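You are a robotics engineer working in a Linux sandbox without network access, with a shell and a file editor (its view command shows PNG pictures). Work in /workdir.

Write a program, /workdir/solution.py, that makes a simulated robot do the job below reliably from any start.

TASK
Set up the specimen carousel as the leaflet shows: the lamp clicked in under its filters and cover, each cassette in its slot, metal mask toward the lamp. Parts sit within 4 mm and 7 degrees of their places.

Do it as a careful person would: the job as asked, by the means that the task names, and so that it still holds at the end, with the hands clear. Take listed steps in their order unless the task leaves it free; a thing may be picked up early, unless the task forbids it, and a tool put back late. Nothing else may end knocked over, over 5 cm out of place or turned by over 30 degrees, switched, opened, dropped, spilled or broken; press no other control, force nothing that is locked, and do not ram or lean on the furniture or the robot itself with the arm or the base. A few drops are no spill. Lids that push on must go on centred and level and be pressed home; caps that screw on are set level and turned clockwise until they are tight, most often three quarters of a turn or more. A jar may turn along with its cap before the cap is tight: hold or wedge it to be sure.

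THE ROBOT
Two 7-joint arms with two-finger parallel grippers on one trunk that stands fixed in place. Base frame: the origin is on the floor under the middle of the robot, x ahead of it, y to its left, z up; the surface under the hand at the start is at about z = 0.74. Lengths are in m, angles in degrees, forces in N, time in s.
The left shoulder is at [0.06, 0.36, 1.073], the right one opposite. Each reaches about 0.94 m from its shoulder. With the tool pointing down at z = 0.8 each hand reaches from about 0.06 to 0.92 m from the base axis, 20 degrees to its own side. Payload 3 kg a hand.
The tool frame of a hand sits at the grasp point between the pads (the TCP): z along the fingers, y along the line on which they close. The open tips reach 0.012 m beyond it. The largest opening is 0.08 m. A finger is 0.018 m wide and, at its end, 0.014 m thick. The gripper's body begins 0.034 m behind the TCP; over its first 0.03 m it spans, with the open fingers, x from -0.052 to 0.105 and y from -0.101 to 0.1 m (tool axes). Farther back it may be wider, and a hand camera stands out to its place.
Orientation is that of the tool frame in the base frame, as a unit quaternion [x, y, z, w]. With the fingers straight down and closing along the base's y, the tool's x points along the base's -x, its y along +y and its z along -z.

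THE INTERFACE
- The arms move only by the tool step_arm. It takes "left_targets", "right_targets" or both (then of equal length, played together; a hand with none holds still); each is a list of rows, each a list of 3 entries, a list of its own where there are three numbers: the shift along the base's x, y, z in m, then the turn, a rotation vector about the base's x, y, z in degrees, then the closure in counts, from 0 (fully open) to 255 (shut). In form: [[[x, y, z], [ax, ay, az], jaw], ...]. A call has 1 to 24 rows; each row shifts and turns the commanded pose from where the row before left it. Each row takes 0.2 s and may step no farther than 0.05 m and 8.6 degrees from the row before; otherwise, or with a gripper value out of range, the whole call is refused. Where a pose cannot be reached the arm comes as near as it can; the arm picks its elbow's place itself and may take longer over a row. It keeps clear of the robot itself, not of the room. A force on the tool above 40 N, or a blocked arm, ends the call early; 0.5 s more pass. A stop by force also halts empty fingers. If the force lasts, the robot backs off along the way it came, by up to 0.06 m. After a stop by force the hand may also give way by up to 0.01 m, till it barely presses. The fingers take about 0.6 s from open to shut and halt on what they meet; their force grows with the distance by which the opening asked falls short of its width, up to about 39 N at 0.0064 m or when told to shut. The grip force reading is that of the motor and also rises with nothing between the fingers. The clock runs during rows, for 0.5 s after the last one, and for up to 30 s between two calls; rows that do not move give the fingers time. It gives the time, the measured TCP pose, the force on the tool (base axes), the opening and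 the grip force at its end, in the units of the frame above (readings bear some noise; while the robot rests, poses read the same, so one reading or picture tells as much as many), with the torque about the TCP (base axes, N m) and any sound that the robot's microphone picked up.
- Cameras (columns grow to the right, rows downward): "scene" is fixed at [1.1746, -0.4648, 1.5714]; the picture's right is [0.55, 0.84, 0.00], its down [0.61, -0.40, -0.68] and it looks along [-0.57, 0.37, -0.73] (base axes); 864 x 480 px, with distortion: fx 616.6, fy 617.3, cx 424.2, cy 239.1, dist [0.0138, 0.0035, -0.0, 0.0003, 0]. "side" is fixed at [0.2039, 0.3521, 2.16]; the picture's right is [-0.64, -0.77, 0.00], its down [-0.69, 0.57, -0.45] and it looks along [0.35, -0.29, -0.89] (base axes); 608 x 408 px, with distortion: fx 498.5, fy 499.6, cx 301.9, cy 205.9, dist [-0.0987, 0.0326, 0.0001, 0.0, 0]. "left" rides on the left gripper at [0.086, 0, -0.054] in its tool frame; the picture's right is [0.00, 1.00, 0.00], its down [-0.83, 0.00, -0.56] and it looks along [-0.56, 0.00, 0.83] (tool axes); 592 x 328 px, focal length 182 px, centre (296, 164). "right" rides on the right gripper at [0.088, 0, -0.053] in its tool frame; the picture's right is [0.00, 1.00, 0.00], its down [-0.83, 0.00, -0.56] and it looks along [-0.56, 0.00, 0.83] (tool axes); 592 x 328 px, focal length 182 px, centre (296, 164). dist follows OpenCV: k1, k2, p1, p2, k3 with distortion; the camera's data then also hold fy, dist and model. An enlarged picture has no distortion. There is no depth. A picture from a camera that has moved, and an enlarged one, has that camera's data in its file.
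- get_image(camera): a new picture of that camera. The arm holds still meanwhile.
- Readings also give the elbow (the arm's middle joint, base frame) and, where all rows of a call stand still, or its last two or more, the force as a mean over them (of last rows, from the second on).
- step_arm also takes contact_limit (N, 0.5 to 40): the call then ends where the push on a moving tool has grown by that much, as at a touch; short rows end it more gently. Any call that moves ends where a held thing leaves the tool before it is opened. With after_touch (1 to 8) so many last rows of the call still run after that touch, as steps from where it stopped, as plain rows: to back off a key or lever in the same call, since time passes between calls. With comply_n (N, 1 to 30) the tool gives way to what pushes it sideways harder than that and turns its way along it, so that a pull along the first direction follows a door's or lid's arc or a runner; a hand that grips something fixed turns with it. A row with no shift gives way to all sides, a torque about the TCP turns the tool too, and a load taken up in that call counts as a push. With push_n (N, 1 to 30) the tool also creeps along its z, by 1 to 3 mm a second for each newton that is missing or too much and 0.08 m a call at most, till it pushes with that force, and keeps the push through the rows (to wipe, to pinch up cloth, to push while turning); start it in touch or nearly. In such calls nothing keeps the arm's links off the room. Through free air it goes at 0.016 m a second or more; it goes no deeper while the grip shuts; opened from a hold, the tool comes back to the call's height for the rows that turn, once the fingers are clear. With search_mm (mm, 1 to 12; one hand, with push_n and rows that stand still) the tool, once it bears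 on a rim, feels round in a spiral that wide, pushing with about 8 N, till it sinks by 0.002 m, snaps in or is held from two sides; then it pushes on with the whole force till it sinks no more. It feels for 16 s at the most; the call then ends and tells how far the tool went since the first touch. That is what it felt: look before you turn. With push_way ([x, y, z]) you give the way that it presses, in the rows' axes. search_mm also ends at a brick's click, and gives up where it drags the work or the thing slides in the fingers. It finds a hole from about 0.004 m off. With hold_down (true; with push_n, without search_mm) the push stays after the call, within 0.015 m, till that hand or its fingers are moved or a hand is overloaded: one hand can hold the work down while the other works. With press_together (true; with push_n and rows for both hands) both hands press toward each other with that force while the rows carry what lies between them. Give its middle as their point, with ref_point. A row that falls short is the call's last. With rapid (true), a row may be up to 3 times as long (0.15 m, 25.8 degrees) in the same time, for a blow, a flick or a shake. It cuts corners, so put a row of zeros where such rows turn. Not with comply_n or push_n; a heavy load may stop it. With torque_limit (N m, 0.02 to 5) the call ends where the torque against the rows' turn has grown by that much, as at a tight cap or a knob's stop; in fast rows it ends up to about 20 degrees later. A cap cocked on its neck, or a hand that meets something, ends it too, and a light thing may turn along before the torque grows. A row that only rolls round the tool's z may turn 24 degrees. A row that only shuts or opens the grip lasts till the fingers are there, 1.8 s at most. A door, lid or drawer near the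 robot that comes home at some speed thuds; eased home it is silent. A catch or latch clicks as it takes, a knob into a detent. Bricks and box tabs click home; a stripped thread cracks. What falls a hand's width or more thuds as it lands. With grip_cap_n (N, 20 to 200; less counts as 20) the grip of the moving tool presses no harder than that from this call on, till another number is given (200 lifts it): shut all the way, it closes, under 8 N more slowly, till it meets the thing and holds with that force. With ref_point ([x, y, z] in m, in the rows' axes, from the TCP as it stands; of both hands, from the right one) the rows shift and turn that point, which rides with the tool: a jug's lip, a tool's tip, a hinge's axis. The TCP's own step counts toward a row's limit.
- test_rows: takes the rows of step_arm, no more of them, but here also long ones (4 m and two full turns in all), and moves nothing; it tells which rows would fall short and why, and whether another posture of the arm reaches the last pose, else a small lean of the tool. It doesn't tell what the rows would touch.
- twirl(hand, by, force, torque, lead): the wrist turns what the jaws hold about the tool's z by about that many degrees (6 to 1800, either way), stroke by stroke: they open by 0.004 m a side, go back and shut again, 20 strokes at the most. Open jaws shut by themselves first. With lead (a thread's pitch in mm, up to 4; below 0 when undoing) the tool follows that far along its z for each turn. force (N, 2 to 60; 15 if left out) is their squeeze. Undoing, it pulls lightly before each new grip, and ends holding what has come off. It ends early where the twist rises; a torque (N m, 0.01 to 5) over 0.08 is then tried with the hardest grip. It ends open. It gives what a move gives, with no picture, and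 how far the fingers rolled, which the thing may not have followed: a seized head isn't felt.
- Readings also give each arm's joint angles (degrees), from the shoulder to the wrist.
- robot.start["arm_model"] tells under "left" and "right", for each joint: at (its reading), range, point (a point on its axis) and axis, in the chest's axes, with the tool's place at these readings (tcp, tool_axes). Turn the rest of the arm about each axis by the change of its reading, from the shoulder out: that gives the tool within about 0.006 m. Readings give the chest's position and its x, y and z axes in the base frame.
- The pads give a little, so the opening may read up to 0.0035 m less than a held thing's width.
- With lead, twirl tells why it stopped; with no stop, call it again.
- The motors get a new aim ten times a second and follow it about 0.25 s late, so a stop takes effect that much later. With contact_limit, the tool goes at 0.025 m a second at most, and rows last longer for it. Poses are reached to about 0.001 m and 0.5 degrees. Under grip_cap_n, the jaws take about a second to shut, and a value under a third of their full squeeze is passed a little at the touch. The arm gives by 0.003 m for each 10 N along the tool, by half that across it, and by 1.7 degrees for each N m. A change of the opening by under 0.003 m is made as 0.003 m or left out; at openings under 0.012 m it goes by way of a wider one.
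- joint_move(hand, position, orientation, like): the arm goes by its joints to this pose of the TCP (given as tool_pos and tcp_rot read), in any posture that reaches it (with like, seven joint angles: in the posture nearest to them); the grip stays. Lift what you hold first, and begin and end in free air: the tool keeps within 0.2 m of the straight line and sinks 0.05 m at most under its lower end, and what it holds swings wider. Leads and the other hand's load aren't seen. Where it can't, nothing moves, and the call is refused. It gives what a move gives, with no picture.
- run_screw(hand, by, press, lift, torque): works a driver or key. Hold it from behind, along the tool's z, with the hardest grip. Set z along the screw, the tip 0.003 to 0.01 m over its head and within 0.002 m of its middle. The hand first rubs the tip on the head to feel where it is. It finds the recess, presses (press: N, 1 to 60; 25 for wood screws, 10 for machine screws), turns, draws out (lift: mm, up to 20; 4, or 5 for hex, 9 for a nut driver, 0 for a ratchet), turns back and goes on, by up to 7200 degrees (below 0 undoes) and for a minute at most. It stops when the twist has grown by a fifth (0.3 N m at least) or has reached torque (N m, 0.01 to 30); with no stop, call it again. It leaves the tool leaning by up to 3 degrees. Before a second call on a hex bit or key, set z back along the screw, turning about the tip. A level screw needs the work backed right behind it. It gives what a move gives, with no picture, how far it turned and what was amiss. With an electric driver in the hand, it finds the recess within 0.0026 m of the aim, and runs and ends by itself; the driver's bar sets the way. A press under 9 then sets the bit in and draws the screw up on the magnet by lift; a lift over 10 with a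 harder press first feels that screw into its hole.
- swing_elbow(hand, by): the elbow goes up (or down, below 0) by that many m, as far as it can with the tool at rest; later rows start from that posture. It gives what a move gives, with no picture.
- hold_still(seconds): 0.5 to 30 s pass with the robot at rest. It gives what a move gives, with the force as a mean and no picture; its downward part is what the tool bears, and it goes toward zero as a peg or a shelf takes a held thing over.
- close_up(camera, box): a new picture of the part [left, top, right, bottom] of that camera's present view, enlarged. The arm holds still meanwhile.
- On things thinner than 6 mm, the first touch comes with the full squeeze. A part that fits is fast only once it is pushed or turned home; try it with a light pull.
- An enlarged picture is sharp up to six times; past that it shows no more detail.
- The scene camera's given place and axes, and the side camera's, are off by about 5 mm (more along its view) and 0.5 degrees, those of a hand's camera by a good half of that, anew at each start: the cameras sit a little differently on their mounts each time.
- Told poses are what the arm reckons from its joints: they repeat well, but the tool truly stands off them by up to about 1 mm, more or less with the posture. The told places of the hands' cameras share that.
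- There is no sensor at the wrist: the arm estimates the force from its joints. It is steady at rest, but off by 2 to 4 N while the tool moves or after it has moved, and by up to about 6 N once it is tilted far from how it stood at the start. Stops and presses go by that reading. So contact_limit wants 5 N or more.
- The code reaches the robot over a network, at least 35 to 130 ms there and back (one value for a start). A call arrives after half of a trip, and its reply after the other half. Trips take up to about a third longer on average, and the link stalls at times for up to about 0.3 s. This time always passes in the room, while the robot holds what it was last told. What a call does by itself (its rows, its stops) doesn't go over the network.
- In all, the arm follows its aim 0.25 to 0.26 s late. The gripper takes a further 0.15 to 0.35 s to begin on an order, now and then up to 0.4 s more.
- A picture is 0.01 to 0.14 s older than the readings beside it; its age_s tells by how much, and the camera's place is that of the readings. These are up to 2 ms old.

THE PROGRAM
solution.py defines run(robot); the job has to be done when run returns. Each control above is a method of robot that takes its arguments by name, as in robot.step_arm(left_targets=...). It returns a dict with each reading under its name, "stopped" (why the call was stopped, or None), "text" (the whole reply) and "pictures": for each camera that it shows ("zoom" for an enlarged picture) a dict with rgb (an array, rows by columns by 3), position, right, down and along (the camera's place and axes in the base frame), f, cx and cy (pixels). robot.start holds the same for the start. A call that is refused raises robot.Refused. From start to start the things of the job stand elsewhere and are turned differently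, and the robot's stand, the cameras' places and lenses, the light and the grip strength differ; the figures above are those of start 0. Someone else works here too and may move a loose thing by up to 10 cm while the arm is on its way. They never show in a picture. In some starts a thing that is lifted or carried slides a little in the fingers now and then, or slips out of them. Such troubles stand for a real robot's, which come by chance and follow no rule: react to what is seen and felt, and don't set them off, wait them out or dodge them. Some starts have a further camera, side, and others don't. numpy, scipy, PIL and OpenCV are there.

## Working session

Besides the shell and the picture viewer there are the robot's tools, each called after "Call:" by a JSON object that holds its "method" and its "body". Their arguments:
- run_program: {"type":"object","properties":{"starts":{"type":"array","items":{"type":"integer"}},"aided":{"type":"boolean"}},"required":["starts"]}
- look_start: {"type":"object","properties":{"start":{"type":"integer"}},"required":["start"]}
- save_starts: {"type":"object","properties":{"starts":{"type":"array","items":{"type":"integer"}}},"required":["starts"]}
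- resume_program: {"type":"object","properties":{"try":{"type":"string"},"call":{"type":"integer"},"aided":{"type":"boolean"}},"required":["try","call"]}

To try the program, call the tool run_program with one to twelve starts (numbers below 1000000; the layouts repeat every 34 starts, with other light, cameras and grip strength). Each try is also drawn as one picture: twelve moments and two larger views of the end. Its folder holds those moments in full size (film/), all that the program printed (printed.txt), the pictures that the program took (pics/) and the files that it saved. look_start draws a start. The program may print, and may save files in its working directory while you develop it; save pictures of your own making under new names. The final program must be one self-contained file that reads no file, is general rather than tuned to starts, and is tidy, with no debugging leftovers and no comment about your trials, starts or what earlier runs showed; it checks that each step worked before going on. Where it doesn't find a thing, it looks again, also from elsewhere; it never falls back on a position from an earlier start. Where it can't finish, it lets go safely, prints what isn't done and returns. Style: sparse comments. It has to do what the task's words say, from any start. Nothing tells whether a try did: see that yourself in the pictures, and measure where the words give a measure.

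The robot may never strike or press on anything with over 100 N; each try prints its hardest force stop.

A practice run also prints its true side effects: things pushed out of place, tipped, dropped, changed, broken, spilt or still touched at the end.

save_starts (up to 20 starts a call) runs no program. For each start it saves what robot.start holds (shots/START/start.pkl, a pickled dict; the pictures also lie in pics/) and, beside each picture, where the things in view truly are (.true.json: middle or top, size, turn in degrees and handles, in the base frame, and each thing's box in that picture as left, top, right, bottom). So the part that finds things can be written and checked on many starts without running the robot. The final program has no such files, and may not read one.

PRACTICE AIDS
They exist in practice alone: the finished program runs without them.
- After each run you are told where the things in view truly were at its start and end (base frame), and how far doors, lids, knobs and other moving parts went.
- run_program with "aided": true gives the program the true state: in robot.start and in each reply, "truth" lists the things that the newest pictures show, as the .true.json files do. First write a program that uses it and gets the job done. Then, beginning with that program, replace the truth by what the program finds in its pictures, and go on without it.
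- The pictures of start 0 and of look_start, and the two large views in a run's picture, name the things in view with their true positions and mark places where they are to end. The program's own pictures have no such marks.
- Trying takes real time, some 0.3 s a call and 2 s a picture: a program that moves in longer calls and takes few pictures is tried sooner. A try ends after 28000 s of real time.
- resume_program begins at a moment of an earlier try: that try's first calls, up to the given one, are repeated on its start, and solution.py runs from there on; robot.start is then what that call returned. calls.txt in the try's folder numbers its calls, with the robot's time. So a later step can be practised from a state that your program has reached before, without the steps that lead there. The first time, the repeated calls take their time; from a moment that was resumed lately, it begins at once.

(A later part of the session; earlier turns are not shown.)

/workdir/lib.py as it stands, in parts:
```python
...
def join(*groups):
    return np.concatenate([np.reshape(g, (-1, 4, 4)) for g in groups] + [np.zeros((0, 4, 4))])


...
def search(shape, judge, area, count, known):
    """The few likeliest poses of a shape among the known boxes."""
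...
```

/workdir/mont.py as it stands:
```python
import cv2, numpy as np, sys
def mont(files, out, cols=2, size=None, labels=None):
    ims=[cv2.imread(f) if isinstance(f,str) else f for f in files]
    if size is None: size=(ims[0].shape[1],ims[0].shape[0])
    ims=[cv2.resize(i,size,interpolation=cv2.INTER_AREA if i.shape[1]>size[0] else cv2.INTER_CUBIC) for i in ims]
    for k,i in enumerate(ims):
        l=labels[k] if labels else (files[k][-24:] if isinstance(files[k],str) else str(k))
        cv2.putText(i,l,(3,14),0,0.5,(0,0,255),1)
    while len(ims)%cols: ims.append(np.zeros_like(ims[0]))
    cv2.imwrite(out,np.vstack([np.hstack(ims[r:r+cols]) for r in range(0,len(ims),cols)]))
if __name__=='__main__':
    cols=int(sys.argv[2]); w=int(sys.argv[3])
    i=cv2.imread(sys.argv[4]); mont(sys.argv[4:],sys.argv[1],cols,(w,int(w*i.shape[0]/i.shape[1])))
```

```bash
cd /workdir; cat src/c_shapes.py; nproc; free -g
```

```text
# ---------------------------------------------------------------- colours and shapes

# hue (degrees), saturation and value of each paint, as corners of a trapezoid
ANY = (-2, -1, 400, 401)
PAINTS = {
    "red": ((340, 349, 368, 375), (0.35, 0.55, 2, 3), (0.15, 0.25, 2, 3)),
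    "orange": ((8, 14, 32, 38), (0.35, 0.55, 2, 3), (0.3, 0.45, 2, 3)),
    "yellow": ((36, 42, 58, 70), (0.3, 0.5, 2, 3), (0.25, 0.4, 2, 3)),
    "green": ((85, 100, 145, 160), (0.15, 0.35, 2, 3), (0.1, 0.18, 2, 3)),
    "teal": ((160, 172, 192, 202), (0.2, 0.4, 2, 3), (0.12, 0.22, 2, 3)),
    "blue": ((208, 217, 238, 248), (0.3, 0.48, 2, 3), (0.08, 0.16, 2, 3)),
    "purple": ((248, 260, 290, 305), (0.2, 0.4, 2, 3), (0.1, 0.18, 2, 3)),
    "pink": ((305, 318, 345, 353), (0.12, 0.24, 0.6, 0.72), (0.3, 0.45, 2, 3)),
    "black": (ANY, (-2, -1, 0.3, 0.5), (-2, -1, 0.3, 0.45)),
    "ink": (ANY, (-2, -1, 0.15, 0.3), (-2, -1, 0.45, 0.62)),
    "metal": (ANY, (-2, -1, 0.16, 0.4), (0.25, 0.45, 2, 3)),
    "white": (ANY, (-2, -1, 0.2, 0.45), (0.3, 0.5, 2, 3)),
    "amber": ((335, 378, 408, 425), (0.08, 0.3, 2, 3), (0.1, 0.2, 2, 3)),
    "sky": ((180, 192, 222, 240), (0.1, 0.25, 2, 3), (0.15, 0.3, 2, 3)),
}
PAINT = {name: k for k, name in enumerate(PAINTS)}


def paint_table():
    """How well each colour, at 6 bits a channel, matches each paint."""
    rgb = (np.indices((64, 64, 64)).reshape(3, 1, -1).T + 0.5) / 64
    hue, saturation, value = cv2.cvtColor(rgb.astype(np.float32), cv2.COLOR_RGB2HSV)[:, 0].T

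    def band(x, corners):
        return np.interp(x, corners, [0, 1, 1, 0])

    return np.array([np.maximum(band(hue, h), band(hue + 360, h)) * band(saturation, s) * band(value, v)
                     for h, s, v in PAINTS.values()], np.float32)


MATCH = paint_table()
ALIKE = MATCH @ MATCH.T > 0.1 * np.minimum.outer(MATCH.sum(1), MATCH.sum(1))


class Solid:
    """An upright prism of one paint: its boxes, and points along its edges with the two faces that meet there."""

    def __init__(self, paint, corners, z, boxes, spacing=3):
        self.paint, self.boxes = PAINT[paint], boxes
        corners = np.c_[corners, np.zeros(len(corners))]
        ends = np.roll(corners, -1, 0)
        normals = np.cross(unit(ends - corners), Z)
        rows = []

        def edge(a, b, first, second):
            count = max(1, int(size(b - a) / spacing))
            rows.extend([(a + (b - a) * (k + 0.5) / count) * MM, unit(b - a), first, second] for k in range(count))

        for k, (a, b) in enumerate(zip(corners, ends)):
            edge(a + z[1] * Z, b + z[1] * Z, Z, normals[k])
            edge(a + z[0] * Z, b + z[0] * Z, -Z, normals[k])
            if z[1] - z[0] > 2:
                edge(a + z[0] * Z, a + z[1] * Z, normals[k - 1], normals[k])
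        self.edges = np.array(rows)
        self.crease = np.zeros(len(rows), bool)

    def moved(self, T):
        self.boxes = T @ self.boxes
        self.edges = self.edges @ T[:3, :3].T
        self.edges[:, 0] += T[:3, 3]
        return self


def block(paint, x, y, z, **options):
    (x0, x1), (y0, y1) = [(-r, r) if np.isscalar(r) else r for r in (x, y)]
    return Solid(paint, [(x0, y0), (x1, y0), (x1, y1), (x0, y1)], z, box(x, y, z), **options)


def cylinder(paint, radius, z, **options):
    facets = int(np.clip(2 * radius, 24, 64))
    corners = radius * heading(np.arange(facets) * 360 / facets)[:, :2]
    return Solid(paint, corners, z, drum(radius * 0.93, z), **options)


def rim(paint, radius, z, up=1, outward=1):
    """The outer (or inner) edge of a round face that looks up (or down)."""
    face = cylinder(paint, radius, (z, z))
    face.edges = face.edges[face.edges[:, 2, 2] == up] * [[1], [1], [1], [outward]]
    face.crease, face.boxes = np.ones(len(face.edges), bool), join()
    return face


def spots(paint, normal, x, y, z, weight=1):
    """Points (mm) where a paint shows, on a face with that normal (zero: from all sides)."""
    points = np.array(list(itertools.product(*map(np.atleast_1d, (x, y, z)))), float) * MM
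    return paint, points, np.broadcast_to(normal, points.shape), weight


def ring_spots(paint, radius, z, count=6, outward=0, up=0, arc=(0, 360), weight=1):
    ways = heading(np.arange(*arc, 360 / count))
    points = np.concatenate([radius * ways + height * Z for height in np.atleast_1d(z)]) * MM
    return paint, points, np.tile(outward * ways + up * Z, (np.size(z), 1)), weight


def placed(T, group):
    paint, points, normals, weight = group
    return paint, apply(T, points), normals @ T[:3, :3].T, weight


def spread(shift, swing):
    """Leeway for a pose: mm along the axes and degrees about them."""
    return np.r_[np.broadcast_to(shift, 3) * MM, np.radians(np.broadcast_to(swing, 3))]


FREE = spread(8, 10)
NEARBY = spread(1.5, 3)
UPRIGHT = spread((10, 10, 0.1), (0.02, 0.02, 10))
LEVEL = spread((10, 10, 0.8), (0.2, 0.2, 10))
FROM_ABOVE = pose(axes=aligned(-Z, X))
GRIP = [("tool", float, (4, 4)), ("width", float), ("spare", float), ("cost", float), ("seats", bool)]
ROUND = dict.fromkeys(range(0, 180, 30), 0)
TOP_LEANS = {0: 0, -10: 0.15, 10: 0.15, -20: 0.5, 20: 0.5, -30: 1.5, 30: 1.5}
SIDE_LEANS = {side * (90 + lean): (lean / 28) ** 2 for side in (-1, 1) for lean in (-45, -30, -15, 0, 15, 30)}


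def grips(width, heights, depths, leans, turns, seats=False, thickness=0):
    """Ways to hold a part across its axis, the tips going some mm past it. Each choice is given with its cost.
    On a flat part of that thickness, the tips have only so much to spare."""
    choices = np.array(list(itertools.product(*[c.items() for c in (heights, depths, leans, turns, {0: 0, 180: 0})])))
    height, depth, lean, about, flip = choices[..., 0].T
    found = np.zeros(len(choices), GRIP)
    found["spare"] = np.minimum(6, depth + thickness / 2 - 1.5 if thickness else 6) * MM
    depth = depth + (thickness > 0) * width / 2 * np.abs(np.sin(np.radians(about)))
    found["tool"] = (turn(Z, about) @ pose(height[:, None] * MM * Z) @ turn(Y, lean) @ FROM_ABOVE @ turn(Z, flip)
                     @ pose((depth[:, None] * MM - TIP) * Z))
    found["width"], found["cost"], found["seats"] = width * MM, choices[..., 1].sum(1), seats
    return found


class Shape:
    """Solids for the fine fit, and groups of spots for the search; the first group's paint gives it away.

    A way to rest is its share, the tilt of the z axis, the roll about it and their spread (degrees), and the least and
    greatest height of the middle (mm).
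    """

    def __init__(self, solids, groups, rests, height, holds=(), is_round=False):
        self.boxes = join(*[s.boxes for s in solids])
        self.edges = np.concatenate([s.edges for s in solids])
        self.crease = np.concatenate([s.crease for s in solids])
        self.paints = np.concatenate([np.full(len(s.edges), s.paint) for s in solids])
        self.painted = [(s.paint, s.boxes) for s in solids]
        self.groups, self.rests, self.height = groups, rests, height * MM
        self.telling = [row for group in groups for row in group if row[0] == groups[0][0][0]]
        self.middle = Z * self.height / 2
        self.flips = pose(self.middle) @ turn(np.r_[[Z], np.eye(3)], np.array([0, 180, 180, 180])) @ pose(-self.middle)
        self.corners = apply(self.boxes, CUBE).reshape(-1, 3)
        self.radius = size(self.corners - self.middle).max()
        self.grips = np.concatenate([np.zeros(0, GRIP)] + [
            found[clearance(found["tool"][:, None] @ hand_boxes(found["width"][0] + 3 * MM), self.boxes) > 0]
            for found in holds])
        self.is_round, self.upright, self.reversible = is_round, len(rests) == 1, False
        self.leeway = UPRIGHT if self.upright else FREE
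        self.play = spread(0.4, (2, 4, 1)) if is_round else spread((2, 0.5, 2), (5, 4, 3))
        self.variants = join() if self.upright else join(self.flips[:, None] @ pose(np.arange(-48, 49, 2)[:, None] * MM * Z))
        self.standing, self.guises, self.underlay, self.push_points = self, [self], 0, []
        self.turns = turn(Z, np.arange(0, 360, 30))
        self.laid = pose()[None] if is_round else pose(4.5 * MM * Z) @ turn(Y, np.array([-90, 90])) @ pose(-self.middle)


def cassette_shape(colour):
    solids = [block("metal", 2.8, 15.5, (0.5, 19.2)), block("metal", 2.8, 18.75, (19.2, 97.7)),
              block(colour, (2.8, 3.3), 16.9, (22, 96.5)), block(colour, (-3.3, -2.8), 16.9, (22, 96.5)),
              block("metal", (2.8, 5.25), 18.75, (48.2, 71.6)), block(colour, 5.45, 12.8, (96.5, 112))]
    back, front = -X, X
    faces = [[spots(colour, back, -3.3, (-13, 13), z), spots(colour, front, 3.3, (-13, 13), z)]
             for z in ((25, 34, 43), (75, 83, 92))]
    faces += [[spots(colour, back, -3.3, (-10, 10), (52, 68)), spots("metal", front, 5.3, (-10, 10), (52, 68))]]
    groups = faces + [[spots("metal", back, -2.8, y, (25, 47, 69, 92)), spots("metal", front, 2.8, y, (26, 42, 75, 92)),
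                       spots("metal", np.sign(y) * Y, 0, y, (25, 47, 69, 92))] for y in (-18, 18)]
    groups += [[spots(colour, 0 * X, 0, (-9, 9), (100, 109))],
               [spots("metal", back, -2.8, (-11, 11), (3, 18)), spots("metal", front, 2.8, (-11, 11), (3, 18))]]
    tab = [[spots(colour, Z, (-3, 3), (-10, 0, 10), 112)], [spots("metal", Z, 0, (-16.5, 16.5), 97.7)]]
    if colour != "blue":
        groups += [[spots("no " + colour, side, 3.3 * side[0], y, z) for side in (back, front)
                    for y, z in (((-17, 17), 104), (0, (12, 118)))]]
        tab += [[spots("no " + colour, Z, 0, (-22, 22), 112)]]
    depths, rolls = {-0.5: 2.5, 1.5: 1, 3.5: 0.3, 7: 0}, {0: 0, -10: 0.5, 10: 0.5, -20: 1.5, 20: 1.5}
    holds = [grips(25.6, {106.5: 0}, {5.5 - abs(lean) / 15: 0}, {lean: cost}, {0: 0}, seats=True)
             for lean, cost in TOP_LEANS.items()]
    holds += [grips(37.5, {z: ((z - 50) / 35) ** 2 for z in range(23, 96, 9)}, depths, SIDE_LEANS, rolls, thickness=5.6),
              grips(31, {2: 2.5, 8: 1.5}, depths, SIDE_LEANS, rolls, thickness=5.6),
              grips(25.6, {109: 1.5}, {-2: 2, 1: 0.5, 4: 0}, SIDE_LEANS, rolls, thickness=10),
              grips(6.6, {32: 1, 84: 1}, {-6: 0, -10: 1}, SIDE_LEANS, {90: 0})]
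    shape = Shape(solids, groups, [(0.68, 90, 0, 9, 6, 28), (0.22, 55, 0, 30, 15, 70), (0.1, 90, 90, 9, 18, 28)], 112, holds)
    if colour == "blue":
        shape.guises.append(Shape(solids, groups[3:] + faces, shape.rests, 112))  # on a blue tray its metal tells
    top = block(colour, 5.45, 12.8, (96.5, 112), spacing=1.5)
    shape.standing = Shape(solids[1:-1] + [top], tab + faces, [(1, 0, 0, 0, 57, 62)], 112)
    shape.standing.leeway, shape.standing.variants = spread((10, 10, 3), (3, 3, 10)), shape.flips[[0, 3]]
    shape.guises.append(shape.standing)
    shape.push_points = [((x, side * y, z), -side * Y) for side in (-1, 1) for x, y, z in (
        (2.8, 15.5, 4), (2.8, 18.75, 30), (2.8, 18.75, 58), (2.8, 18.75, 86), (5.45, 12.8, 111))]
    shape.push_points += [((2.8, 0, 0.5), Z), ((5.45, 0, 112), -Z)]
    shape.turns = turn(Y, np.array([-0.8]))  # set in leaning out a little, as the mask tips it inward
    return shape


def filter_shape(colour, radius, height):
    solids = [cylinder(colour, radius - 0.9, (7.3, height - 8)),
              cylinder("metal", radius, (0, 7.3)), cylinder("metal", radius, (height - 8, height))]
    solids += [rim("white", r, z, up, outward) for r, outward in ((radius, 1), (radius - 2.1, -1))
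               for z, up in ((0, -1), (height, 1))]
    groups = [[ring_spots(colour, radius * 0.6, np.linspace(22, height - 22, 3), 4)],
              [ring_spots("no white", radius - 6, z, 6, up=up) for z, up in ((0, -1), (height, 1))],
              [ring_spots("no " + colour, radius + 4, (7, height), 6)] * (colour == "amber")
              + [ring_spots("metal", radius - 1.2, (7, height - 7), 8, outward=1)]]
    groups += [[ring_spots("white", radius - 1.2, z, 12, up=up, arc=(a, a + 120)) for z, up in ((0, -1), (height, 1))]
               + [ring_spots("metal", radius, (3.5, height - 3.5), 6, outward=1, arc=(a, a + 120), weight=0.2)]
               for a in (0, 120, 240)]
    holds = [grips(2 * radius - 1, {height - 7: 0}, {7: 0}, {0: 0, -15: 0.8, 15: 0.8}, ROUND, seats=True),
             grips(2 * radius - 1.5, {height / 2: 0}, {8: 0}, SIDE_LEANS, ROUND)]
    rests = [(0.7, 0, 0, 1, height / 2, height / 2 + 6), (0.1, 180, 0, 1, height / 2, height / 2),
             (0.2, 90, 0, 6, radius, radius + 10)]
    shape = Shape(solids, groups, rests, height, holds, is_round=True)
    shape.reversible = True
    return shape


def lamp_shape():
    solids = [cylinder("white", 8.8, (0, 19.6)), cylinder("white", 7.75, (86, 92)), cylinder("white", 7.95, (71, 80)),
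              rim("white", 7.5, 92)]
    groups = [[ring_spots("white", 4, 90, 6)], [ring_spots("white", 6, 19, 6)],
              [ring_spots("no white", 12, 92, 8)], [ring_spots("no white", 14, 17, 8)],
              [ring_spots("no white", 7.5, 83, 8, outward=1), ring_spots("no white", 9, (40, 60), 4, weight=0.3)]]
    holds = [grips(15.5, {85: 0}, {7: 0}, {0: 0, -15: 0.8, 15: 0.8}, ROUND, seats=True),
             grips(17.6, {10: 0}, {6: 0}, SIDE_LEANS, ROUND)]
    shape = Shape(solids, groups, [(0.7, 0, 0, 1, 50, 52), (0.3, 90, 0, 6, 9, 20)], 92, holds, is_round=True)
    shape.boxes = join(shape.boxes, drum(5, (20, 71), 2))
    return shape


def cover_shape():
    solids = [cylinder("metal", 21.2, (0, 9)), cylinder("metal", 26.6, (9, 12)), cylinder("black", 10.8, (12, 28))]
    groups = [[ring_spots("black", 8, (20, 27), 6)]]
    groups += [[ring_spots("metal", r, 12, 9, up=1, arc=(a, a + 120)) for r in (17, 24)] for a in (0, 120, 240)]
    holds = [grips(21.6, {22: 0}, {5.5: 0}, {0: 0, -12: 0.8, 12: 0.8}, ROUND, seats=True),
             grips(53.2, {9: 0}, {5: 0}, dict.fromkeys(range(90, 271, 30), 0), ROUND)]
    shape = Shape(solids, groups, [(0.8, 0, 0, 3, 14, 20), (0.2, 120, 0, 40, 14, 28)], 28, holds, is_round=True)
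    shape.play = spread(0.4, 0.3)
    return shape


SLOT_RADIUS = 76
SLOTS = [turn(Z, 20 + 40 * k) @ pose((SLOT_RADIUS * MM, 0, 0)) for k in range(9)]


def carousel_shape():
    solids = [block("black", 6.6, 19.05, (34, 50)).moved(T) for T in SLOTS]
    solids += [cylinder("metal", 93.4, (27, 34), spacing=8), cylinder("white", 12.5, (42, 57.8)),
               cylinder("metal", 20.3, (34, 42.5))]
    groups = [[spots("red", 0 * X, (87, 93), (-3, 3), 38)],
              [placed(T, spots("black", 0 * X, 0, (-14, 0, 14), 46)) for T in SLOTS],
              [ring_spots("metal", 50, 34, 9), ring_spots("metal", 79, 36, 9), ring_spots("metal", 11, 58, 4)]]
    shape = Shape(solids, groups, [(1, 0, 0, 0, 29, 29)], 58)
    shape.boxes = join(shape.boxes, drum(75, (0, 28)))
    return shape


RACK_SLOTS = [pose((x * MM, y * MM, 0)) for x in (-75, 0, 75) for y in (-85, 0, 85)]
RACK_STANDS = join([T @ pose(5 * MM * Z) @ turn(Z, a) for T in RACK_SLOTS for a in (-90, 90)])


def rack_shape():
    solids = [block("blue", 120, 130, (0, 8), spacing=6)]
    solids += [block("blue", 19, 6.5, (19, 20)).moved(T) for T in RACK_SLOTS]
    sides = [[(x, y) for y in range(-110, 111, 44)] for x in (-114, 114)]
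    sides += [[(x, y) for x in range(-100, 101, 40)] for y in (-124, 124)]
    groups = [[spots("blue", 0 * X, x, y, 5) for side in sides for x, y in side]]
    groups += [[spots("metal", 0 * X, x * 1.11, y * 1.1, 3) for x, y in side] for side in sides]
    shape = Shape(solids, groups, [(1, 0, 0, 0, 10, 10)], 20)
    rims = [turn(Z, a) @ box(x, (y - 3, y), (0, 9)) for a, x, y in ((0, 120, 130), (90, 130, 120), (180, 120, 130),
                                                                    (270, 130, 120))]
    shape.boxes = join(box(120, 130, (0, 5)), *rims, *[T @ box(19, 6.6, (5, 20)) for T in RACK_SLOTS])
    shape.painted, shape.underlay = [], 1 + len(rims)
    return shape


def leaflet_shape():
    board = pose((0, -96.5 * MM, 0)) @ turn(X, 60)
    plan, view = board @ pose((0.1, 0.047, 0)), board @ pose((-0.103, 0.045, 0))
    solids = [block("metal", 210, (0, 301), (-2, 0), spacing=12).moved(board),
              cylinder("ink", 33.5, (0, 0.2)).moved(plan)]
    groups = [[placed(plan, ring_spots("ink", 20, 0, 8, up=1))], [placed(view, ring_spots("ink", 22, 0, 8, up=1))],
              [placed(plan, ring_spots("no ink", 42, 0, 10, up=1))], [placed(view, ring_spots("no ink", 50, 0, 8, up=1))],
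              [placed(board, spots("no ink", Z, (-185, -30, 25, 185), (20, 70), 0))],
              [placed(plan, ring_spots("metal", 8, 0, 4, up=1))]]
    shape = Shape(solids, groups, [(1, 0, 0, 0, 132, 132)], 264)
    shape.painted = [(paint, solids[0].boxes) for paint in PAINT.values()]
    shape.boxes = join(board @ box(210, (0, 301), (-45, -1)), box(210, (-50, 98), (0, 60)),
                       box(210, (5, 70), (0, 170)))
    return shape


class Part:
    """A thing, and for a part its seat on the carousel, how deep that is (mm) and the push (N) that it takes."""

    def __init__(self, name, shape, seat=None, mouth=0, push=7):
        self.name, self.shape = name, shape
        self.seat, self.mouth, self.push = seat, mouth * MM, push
        self.pose = self.last_seen = self.vetted = None
        self.sure = self.seated = False
        self.misses, self.pushes, self.ghosts = [], [], []

    def place(self, at):
        """Takes a new pose; what a part's symmetry leaves open is kept as it was."""
        up = Z if self.pose is None or abs(at[2, 2]) > 0.9 else self.pose[:3, 2]
        if self.shape.reversible and at[:3, 2] @ up < 0:
            at = at @ self.shape.flips[1]
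        if self.shape.is_round and self.pose is not None:
            at = pose(at[:3, 3], aligned(at[:3, 2], self.pose[:3, 0] + 1e-6))
        self.pose, self.sure = at, True
        self.last_seen = self.middle
        return self

    def lose(self):
        self.last_seen, self.pose, self.sure = self.middle, None, False

    def off(self, at, gap, tilt):
        """Whether it is farther than that (m, degrees) from a pose."""
        away, turned = apart(at, self.pose, self.shape.middle)
        return away > gap or (angle(at[:3, 2], self.pose[:3, 2]) if self.shape.is_round else turned) > tilt

    @property
    def stands(self):
        return angle(self.pose[:3, 2], Z) < 12

    @property
    def looks(self):
        return self.shape.standing if self.stands else self.shape

    @property
    def middle(self):
        return apply(self.pose, self.shape.middle)

    @property
    def boxes(self):
        return join() if self.pose is None else self.pose @ self.shape.boxes
2
               total        used        free      shared  buff/cache   available
Mem:               3           0           3           0           0           3
Swap:              0           0           0
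```

```bash
cd /workdir; cat src/f_plan.py; sed -n 1,151p src/a_geometry.py | grep -n "^def \|^class \|^[A-Z_]* =" 
```

```text
# ---------------------------------------------------------------- planning

BACK = 0.08
ROOMS = {6 * MM: 0, 3.5 * MM: 0.6, 1.8 * MM: 1.8}
FINGERTIPS = np.array(list(itertools.product(np.linspace(-9, 9, 7), np.linspace(-14, 14, 9), (6, 12)))) * MM
HANDOVER, NUDGE, AWKWARD, DETOUR = 1.5, 1, 4, 7
GRID = np.stack(np.meshgrid(np.arange(0.25, 1, 0.01), np.arange(-0.65, 0.655, 0.01), TABLE, indexing="ij"), -1)[:, :, 0]


def backed(tools, distance=BACK):
    return tools @ pose(-distance * Z)


def raised(poses, height):
    return pose(height * Z) @ poses


def follow(arm, stages, rigid, fixed, needed):
    """The postures through stages of tool poses, and each track's cost: infinite if out of reach or blocked."""
    postures, cost = [None], np.zeros(len(stages[0]))
    for tools in stages:
        q, reached = arm.chain.solve(tools, postures[-1])
        free = clearance(arm.boxes(q, rigid), fixed) > needed
        cost = np.maximum(cost, np.where(reached & free, arm.chain.strain(q), np.inf))
        postures.append(q)
    return np.stack(postures[1:], 1), cost


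def travel(arm, q):
    return 0.25 * np.abs(q - arm.q).max(-1)


def crowding(tools, others, width):
    """The cost of two hands on one part, for each pair of a tool pose and one of the others."""
    hand = hand_boxes(width + 12 * MM)
    room = np.array([np.minimum(clearance(tools[:, None] @ hand, other @ PALM),
                                3 * clearance(tools[:, None] @ hand, other @ fingers(width)))
                     for other in others]).reshape(len(others), len(tools)).T
    return np.where(room > 12 * MM, 2 * (1 - room / 0.03), np.inf)


def approachable(part, fixed, cloth):
    """The grips by which a hand gets at a part where it lies, with their costs and the room beside each finger."""
    found = part.shape.grips
    tilt = angle((part.pose @ found["tool"])[:, :3, 2], -Z)
    found, tilt = found[tilt < 48], tilt[tilt < 48]
    tools = part.pose @ found["tool"]

    def room_for(poses, boxes):
        return clearance(poses[:, None] @ boxes, fixed, 5 * MM) / MM

    hand = hand_boxes(found["width"].max(initial=0) + 8 * MM)
    way = np.minimum.reduce([room_for(tools, PALM)] + [room_for(poses, hand) for poses in (
        backed(tools, 0.03), backed(tools), raised(tools, 0.03), raised(tools, 0.07))])
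    costs = np.full((len(ROOMS), len(found)), np.inf)
    for width, (k, (room, cost)) in itertools.product(np.unique(found["width"]), enumerate(ROOMS.items())):
        some = (found["width"] == width) & (way > 0) & (costs.min(0) > cost + 0.3)
        swept = fingers(width + 2 * room, room)
        tight = room_for(tools[some], swept)
        loose = np.minimum(way[some], room_for(backed(tools[some], 3 * MM), swept))
        costs[k, some] = np.where((tight > -2.5) & (loose > -1.5),
                                  cost + np.maximum(0, 0.5 - tight) + 3 * (1 - loose / 5) ** 2, np.inf)
    found["cost"] += costs.min(0) + (tilt / 40) ** 2
    for missed in part.misses:
        found["cost"] += 3 * np.exp(-size((tools - missed)[:, :3, 3] / 0.012) ** 2)
    found["cost"] += (5 - clearance(tools[:, None] @ hand, cloth, 5 * MM) / MM) / 4
    free = np.isfinite(found["cost"])
    return found[free], np.array(list(ROOMS))[costs.argmin(0)][free]


def way_out(arm, fixed):
    """The shift that brings a part that was just taken hold of out from under things, so that it can be lifted."""
    part = arm.held
    ways = heading(azimuth(part.pose[:3, 2]) + np.arange(0, 360, 45))
    slides = np.concatenate([0 * ways[:1]] + [ways * d * MM for d in (12, 24, 36, 50)])
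    rises, slides = np.repeat([3, 8, 14, 20], len(slides))[:, None] * MM * Z, np.tile(slides, (4, 1))
    path = np.stack([rises + share * slides for share in (0, 0.33, 0.67, 1)]
                    + [rises + slides + up * MM * Z for up in (4, 9, 15, 22, 30, 40)], 1)
    load = join(part.boxes, arm.tool @ hand_boxes(arm.opening))
    room = clearance(pose(path.reshape(-1, 1, 3)) @ load, fixed, MM).reshape(len(path), -1) / MM
    best = (np.maximum(0, 0.5 - room).sum(1) + 60 * size(slides) + 100 * size(rises)).argmin()
    return rises[best], slides[best]


def relief(boxes, origin):
    """The heights of the things that stand on the table, on a millimetre grid."""
    heights = np.full((400, 400), TABLE, np.float32)
    for corners in sorted(apply(boxes, CUBE), key=lambda corners: corners[:, 2].max()):
        if corners[:, 2].min() < TABLE + 0.022:
            outline_ = cv2.convexHull(np.int32((corners[:, :2] - origin) / MM + 0.5))
            cv2.fillConvexPoly(heights, outline_, corners[:, 2].max())
    return heights.T


def nudges(part, fixed):
    """Pushes on a lying cassette: the kind, the point, the way, the length, and the poses that it should go through."""
    up, centred, origin = np.sign(part.pose[2, 0]), pose(-part.shape.middle), part.middle[:2] - 0.2
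    heights, step, gyration = relief(fixed, origin), 3 * MM, 0.036 ** 2
    underside = np.array([(-3.5 * up, y, z) for z in range(1, 112, 2) for y in np.linspace(-18, 18, 15)
                          if abs(y) < (15.5 if z < 19 else 13 if z > 98 else 19)]) * MM
    slopes = join(turn(Y, np.arange(-12, 13, 4))[:, None] @ turn(X, np.arange(-36, 37, 6))
                  @ pose(axes=aligned(X, up * Z)) @ centred)

    def sunk(poses):
        points = apply(poses, underside)
        u, v = np.moveaxis(np.int32((points[..., :2] - origin) / MM + 0.5), -1, 0)
        return heights[u, v] - points[..., 2]

    def at_rest(at):
        trials = pose(apply(at, part.shape.middle)) @ turn(Z, azimuth(at[:3, 2])) @ slopes
        depths = sunk(trials).max(1)
        return raised(trials[depths.argmin()], depths.min())

    def jam(at):
        return np.clip(sunk(at) - MM, 0, 4 * MM).sum()

    for k, (point, way) in enumerate(part.shape.push_points):
        point, way = np.multiply(point, (up, 1, 1)) * MM, heading(azimuth(part.pose[:3, :3] @ way))
        lays, level = [at_rest(part.pose)], part.pose
        while len(lays) <= 25:
            middle = apply(level, part.shape.middle)
            lever = (apply(level, point) - middle) * (1, 1, 0)
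            shift = step * (gyration * way + lever * (lever @ way)) / (gyration + lever @ lever)
            move = pose(middle + shift, spin(np.cross(lever, shift) / gyration)) @ pose(-middle)
            level = move @ level
            if jam(level) > 1.2 * jam(part.pose) + 0.04 or sunk(move @ lays[-1]).max() > 3 * MM:
                break  # climbing over the rack would drag it along
            lays.append(at_rest(level))
            if len(lays) % 5 == 1:
                touched = np.r_[apply(part.pose, point)[:2], apply(join(*lays), point[None])[..., 2].min()]
                yield k, touched, way, (len(lays) - 1) * step, join(*lays)


def leaning(towards, by):
    """The tool's axes when it points down, or leans by these angles to any side."""
    leans = join(pose(), turn(heading(np.arange(0, 360, 45)).repeat(len(by), 0), np.tile(by, 8)))
    return join(leans[:, None] @ turn(Z, towards + np.arange(0, 360, 90)) @ FROM_ABOVE)


def pushing_track(arm, part, point, way, length, fixed, cloth):
    """How shut fingers best make a push: the cost, the tool's poses at its start and end, and the posture above."""
    axes = leaning(azimuth(way), (10, 20, 30))
    overlaps, axes = np.repeat([10, 7, 4.5, 2.5], len(axes))[:, None], np.tile(axes, (4, 1, 1))
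    skin = apply(axes, FINGERTIPS)
    lowest = skin[..., 2].min(1, keepdims=True)
    weights = (np.exp(skin @ way / MM) * (skin[..., 2] < lowest + (overlaps - 1) * MM))[..., None]
    nose = np.c_[((skin * weights).sum(1) / weights.sum(1))[:, :2], lowest + overlaps * MM]
    starts = pose(point - 5 * MM * way - nose) @ axes
    stroke = (length + 5 * MM) * way
    room = clearance(starts[:, None] @ hand_boxes(0), part.boxes, 3 * MM) + MM
    for share, up in itertools.product((0, 1, 0.5, 0.25, 0.75), (0, 0.04)):
        moved = (pose(share * stroke + up * Z) @ starts[room > 0])[:, None] @ hand_boxes(0)
        room[room > 0] = np.minimum(room[room > 0], clearance(moved, fixed, 3 * MM))
    cost = 6 / overlaps[:, 0] - room / (3 * MM) + (angle(starts[:, :3, 2], -Z) / 30) ** 2 + np.where(room > 0, 1, np.inf)
    cost += 4 * (clearance(starts[:, None] @ fingers(0), cloth) < 0)
    some = np.argsort(cost + 100 * arm.chain.beyond(starts))[:100]
    tools = pose(np.linspace(0, 1, 4)[:, None, None] * stroke) @ starts[some]
    postures, strain = follow(arm, [tools[-1], tools[0], raised(tools[0], 0.06)], join(), fixed, 5 * MM)
    cost = cost[some] + strain + travel(arm, postures[:, -1])
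    return cost.min(), tools[:, cost.argmin()], postures[cost.argmin(), -1]


def covers(other, part):
    """Whether the other thing would be lifted along with the part."""
    lifted = raised(part.pose, np.array([[4], [8], [14], [22], [35], [50]]) * MM)[:, None] @ part.shape.boxes
    return clearance(lifted, other.boxes).min() < -2.5 * MM and other.middle[2] > part.middle[2] - 8 * MM


def seat_tracks(arm, part, holds, place, fixed):
    """For each way to hold a part: how it is best turned at its place, the postures from there up, and the cost."""
    turns = part.shape.turns
    tools = join(place @ turns @ holds[:, None])
    heights = np.arange(0.045, 0.2, 0.005)
    clear = clearance(raised(place, heights[:, None])[:, None] @ part.shape.boxes, fixed) > 0.022
    width = part.shape.grips["width"][0]
    postures, cost = follow(arm, [tools, raised(tools, heights[clear.argmax()])], hand_boxes(width + 9 * MM), fixed, MM)
    if not part.shape.is_round:
        cost += 3 * (tools[:, :3, 0] @ place[:3, 0] > 0)
    cost = (cost + 0.3 * travel(arm, postures[:, -1])).reshape(len(holds), len(turns))
    best = cost.argmin(1)
    return turns[best], postures[np.arange(len(holds)) * len(turns) + best], cost.min(1)


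def meeting(giver, takes, fixed):
    """Where the other hand can take a held part by one of these grips: the grip and both arms' postures; or None."""
    taker, held = giver.other, inverse(giver.grip)
    costs = takes["cost"] + crowding(held[None], takes["tool"], giver.width)[0]
    x, y, z, swing, tilt = np.array(list(itertools.product(
        (0.36, 0.42, 0.48), (-0.12, 0, 0.12), (0.88, 0.93, 1, 1.07), range(-60, 61, 30), (-25, 0, 25)))).T
    odd = (np.abs(x - 0.42) + np.abs(y)) * 4 + (z - 0.88) * 8 + (swing / 60) ** 2 + (tilt / 35) ** 2
    spots = pose(np.c_[x, y, z]) @ turn(Z, swing - 90 * giver.side) @ turn(Y, tilt)
    load = join(hand_boxes(giver.width), giver.grip @ giver.held.shape.boxes)
    for k in [k for k in np.argsort(costs)[:6] if np.isfinite(costs[k])]:
        take = takes["tool"][k]
        up = 0.01 * held[:3, 0] - held[:3, 2] - take[:3, 2]
        between = pose((held + take)[:3, 3] / 2, aligned(up, held[:3, 2] - take[:3, 2]))
        for some in np.split(np.argsort(odd), [100]):
            at = spots[some] @ inverse(between)
            gives, cost = follow(giver, [at @ held, backed(at @ held)], load, fixed, 0.02)
            gets, more = follow(taker, [at @ take, backed(at @ take)], hand_boxes(FULL_OPENING), fixed, 0.02)
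            cost += more + odd[some] + travel(giver, gives[:, 0]) + travel(taker, gets[:, 1])
            for n in np.argsort(cost)[:8]:
                limbs = [arm.chain.limbs(q[n, :1]) for arm, q in ((giver, gives), (taker, gets))]
                if np.isfinite(cost[n]) and clearance(limbs[0], limbs[1][0])[0] > 0.01:
                    return takes[k], gives[n], gets[n]
    return None


def resting_track(arm, spots, fixed):
    """Where a held part can be put down: the tool's pose there and the postures from there up; or None."""
    shape = arm.held.shape
    tools = join(turn(Z, np.arange(0, 360, 30))[:, None] @ shape.laid @ inverse(arm.grip))
    tools = tools[angle(tools[:, :3, 2], -Z) < 50]
    hand = hand_boxes(arm.width + 9 * MM)
    for some in np.array_split(spots, len(spots) // 6 + 1):
        at = join(pose(some)[:, None] @ tools)
        if not len(at):
            break
        at = raised(at, np.maximum(0, TABLE - apply(at, apply(hand[:6], CUBE).reshape(-1, 3))[..., 2].min(1))[:, None])
        postures, cost = follow(arm, [raised(at, 4 * MM), raised(at, BACK)], hand, fixed, 3 * MM)
        cost += travel(arm, postures[:, -1])
        if np.isfinite(cost.min()):
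            return at[cost.argmin()], postures[cost.argmin()]
    return None


def table_colours(views):
    """For each point of the grid: the shares of teal and of grey, or NaN where no view shows it."""
    points = GRID.reshape(-1, 3)
    found, seen = np.zeros((2, len(points))), np.zeros(len(points))
    for view in views:
        pixels = view.project(points)
        shown = view.holds(pixels) & (angle(view.eye - points, Z) < 55)
        u, v = np.int32(pixels[shown] * view.shrink).T
        shown[shown] = ~view.cover(view.blockers)[v, u]
        found += MATCH[[[PAINT["teal"]], [PAINT["metal"]]], colour_codes(view.colours(pixels[None]))] * shown
        seen += shown
    return (found / np.where(seen, seen, np.nan)).reshape(2, *GRID.shape[:2])


def cloth_boxes(teal):
    strips = []
    for row, covered in zip(GRID / MM, cv2.morphologyEx(np.uint8(teal > 0.4), cv2.MORPH_OPEN, np.ones((5, 5)))):
        for first, after in np.flatnonzero(np.diff(np.r_[0, covered, 0])).reshape(-1, 2):
            strips.append(pose(row[0] * (MM, 0, MM)) @ box(5, (row[first, 1] - 5, row[after - 1, 1] + 5), (14, 40)))
    return join(*strips)
13:MM = 0.001
14:TABLE = 0.74
16:CUBE = np.array(list(itertools.product((-1, 1), repeat=3)))
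17:RANDOM = np.random.default_rng(1)
20:class Trouble(Exception):
26:def unit(v):
30:def size(v):
34:def pose(place=(0, 0, 0), axes=np.eye(3)):
41:def spin(vector):
46:def turn(axis, degrees):
50:def twist(v):
54:def untwist(T):
58:def inverse(T):
63:def apply(T, points):
67:def aligned(z, x):
74:def angle(a, b):
78:def apart(A, B, at=(0, 0, 0)):
83:def differ(A, B, gap, tilt, at=(0, 0, 0)):
87:def heading(degrees):
92:def azimuth(v):
96:def box(x, y, z):
102:def drum(radius, z, sides=4):
106:def join(*groups):
110:def gaps(A, B):
126:def clearance(movers, fixed, enough=0.03):
140:def hidden(eye, points, boxes, slack=0.7 * MM):
```

```bash
cd /workdir; grep -n "" runs/023_start19/log.txt | sed -n 1,32p | cut -c1-170; python3 rec.py 023_start19 4 5 7 154
```

```text
1:  65.1 stock  cloth 23
2:  65.1 cams [(array([ 2.7,  2.6,  2.7,  0. ,  0.1, -0.1]), array([100.8,  99.8,  99.5])), (array([-0.3, -0.8, -4. ,  0.2,  0.1,  0. ]), array([102.5,  99. ,  98.6]))]
3:  65.1 MOVE #81 lamp []
4:  98.3   2 sight lamp s0.68 q0.56/0.56 n101 moved 1.2 0.4 err [-1.4 -0.9  0.3] tilt 0.3/0 
5:  98.3   close_on #85 left lamp cost 0.0 w 16 open 28 tip [ 0.  0. 78.] z [  0.   0. -10.]
6: 101.5   3 sight lamp s0.75 q0.59/0.53 n204 moved 0.6 0.6 err [-1.  -0.5  0.1] tilt 0.7/0 
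7: 105.6     grasp left 14.9/15.5 True
8: 108.5   4 sight_load lamp s0.52 q0.36/0.36 n85 moved 1.8 3.0 err [-1.7 -2.1  7.7] tilt 2.4/0 
9: 110.9   5 sight_load lamp s0.33 q0.29/0.29 n88 moved 1.1 1.2 err [-3.1 -1.6  7.2] tilt 1.2/2 
10: 110.9     line_up [ -1.1  -0.8 -44. ] 1.3 deg carousel s0.13 q0.62/0.62 n378 0.0002
11: 114.1   6 sight_load lamp s0.33 q0.29/0.29 n87 moved 1.4 0.5 err [-2.6 -0.7  8.4] tilt 0.5/4 
12: 114.1     line_up [ -0.5  -0.2 -22.1] 0.7 deg carousel s0.13 q0.60/0.60 n367 0.0003
13: 115.1   7 sight_load lamp s0.33 q0.30/0.30 n86 moved 0.4 0.7 err [-3.5 -0.8  8.1] tilt 0.9/4 
14: 115.1     line_up [ -0.2  -0.  -21.8] 0.9 deg carousel s0.13 q0.62/0.62 n369 0.0002
15: 118.1    #102 step_arm stopped in row 8 (left hand): the force on the tool changed by as much as was asked; the c [] [array([-2.7, -1.5,  2. ])]
16: 118.1     pressed, to go [ 2.4 -2.4 22. ]
17: 119.3 !! the lamp didn't go in
18: 119.3 MOVE #103 lamp []
19: 119.3   8 sight_load lamp s0.36 q0.33/0.33 n87 moved 1.5 1.8 err [-4.4 -1.5  7.1] tilt 1.5/4 
20: 119.3     line_up [ -2.    2.4 -42.9] 1.4 deg carousel s0.13 q0.63/0.63 n380 0.0002
21: 122.1   9 sight_load lamp s0.35 q0.31/0.31 n92 moved 1.4 1.0 err [-2.6 -0.7  8.1] tilt 1.2/4 
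22: 122.1     line_up [ -0.1   0.  -21.8] 1.2 deg carousel s0.13 q0.59/0.59 n370 0.0002
23: 123.1   10 sight_load lamp s0.34 q0.31/0.31 n88 moved 0.9 1.3 err [-3.6 -0.4  7.4] tilt 1.5/4 
24: 123.1     line_up [ -0.   -0.  -21.2] 1.6 deg carousel s0.13 q0.61/0.61 n370 0.0002
25: 126.1    #111 step_arm stopped in row 8 (left hand): the force on the tool changed by as much as was asked; the c [] [array([-1.5, -0.6,  0.6])]
26: 143.2     pressed, to go [ 1.4 -1.7 21.5]
27: 145.1 !! the lamp didn't go home
28: 145.1 MOVE #114 lamp []
29: 146.2   11 sight_load lamp s0.34 q0.34/0.34 n94 moved 1.5 1.8 err [-3.4 -1.   7.6] tilt 1.7/3 
30: 146.2     line_up [ -0.1  -0.2 -44.5] 1.8 deg carousel s0.13 q0.63/0.63 n380 0.0001
31: 148.7   12 sight_load lamp s0.36 q0.38/0.38 n95 moved 0.7 0.3 err [-3.1 -1.4  7.1] tilt 0.3/3 
32: 148.7     line_up [ -0.1   0.3 -21.8] 0.4 deg carousel s0.13 q0.61/0.61 n368 0.0004
```

View /workdir/v/a.png

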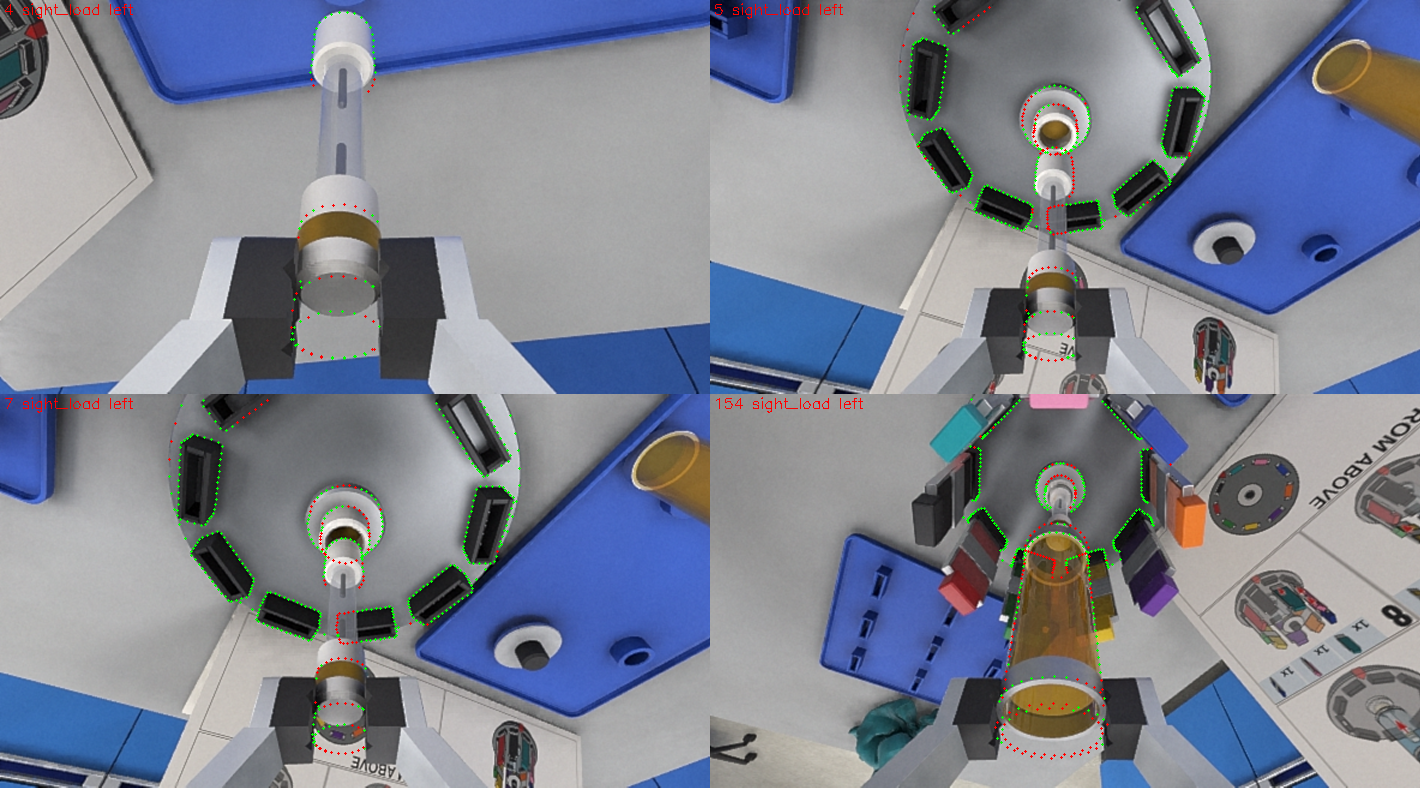

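```bash
cd /workdir; cat > t_load.py <<'E'
import re,glob,numpy as np,collections
rows=[]
for f in sorted(glob.glob('runs/02[0-3]_*/log.txt')):
    for l in open(f):
        m=re.search(r'(\d+) (sight_load|inspect) (\w+) s(\S+) q(\S+)/\S+ n(\d+) moved (\S+) (\S+) err \[(.*?)\] tilt (\S+)/(\d+)',l)
        if m:
            e=np.array(m[9].split(),float); rows.append((f.split('/')[1],int(m[1]),m[2],m[3],float(m[4]),float(m[5]),float(m[7]),float(m[8]),e,float(m[10]),int(m[11])))
for tag in('sight_load','inspect'):
  for kind in('lamp','narrow','wide','cover','cas'):
    R=[r for r in rows if r[2]==tag and (r[3]==kind or kind=='cas' and r[3] not in('lamp','narrow','wide','cover'))]
    E=np.array([np.linalg.norm(r[8]) for r in R]); print(tag,kind,len(R),np.percentile(E,[50,90,99]).round(1),'q',np.percentile([r[5] for r in R],[1,10,50]).round(2))
    bad=collections.defaultdict(list)
    for r in R:
        if 4.2<np.linalg.norm(r[8])<40: bad[r[0]].append('%d(%.0f,q%.2f)'%(r[1],np.linalg.norm(r[8]),r[5]))
    for k,v in bad.items(): print('    ',k,len(v),' '.join(v[:4]))
E
python3 t_load.py
```

```text
sight_load lamp 147 [ 1.1  8.  10. ] q [0.29 0.34 0.45]
     023_start19 26 4(8,q0.36) 5(8,q0.29) 6(9,q0.29) 7(9,q0.30)
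sight_load narrow 123 [1.9 2.6 7.4] q [0.3  0.42 0.53]
     023_start19 3 154(7,q0.29) 155(8,q0.39) 156(8,q0.39)
sight_load wide 120 [1.  1.5 2. ] q [0.36 0.4  0.52]
sight_load cover 120 [1.3 2.2 3. ] q [0.15 0.18 0.24]
sight_load cas 1786 [0.9 1.7 3.1] q [0.3  0.39 0.49]
     020_start17 1 34(5,q0.45)
     020_start26 1 42(4,q0.53)
     022_start17 4 136(4,q0.31) 137(6,q0.26) 138(4,q0.21) 147(5,q0.30)
     023_start31 1 78(4,q0.32)
inspect lamp 30 [1.6 2.2 2.8] q [0.52 0.54 0.57]
inspect narrow 30 [3.  3.6 3.7] q [0.37 0.46 0.58]
inspect wide 30 [0.6 1.  1.3] q [0.39 0.42 0.51]
inspect cover 30 [1.1 2.  3. ] q [0.34 0.38 0.42]
inspect cas 253 [0.9 1.3 2. ] q [0.3  0.41 0.49]
     023_start21 1 112(7,q0.28)
```

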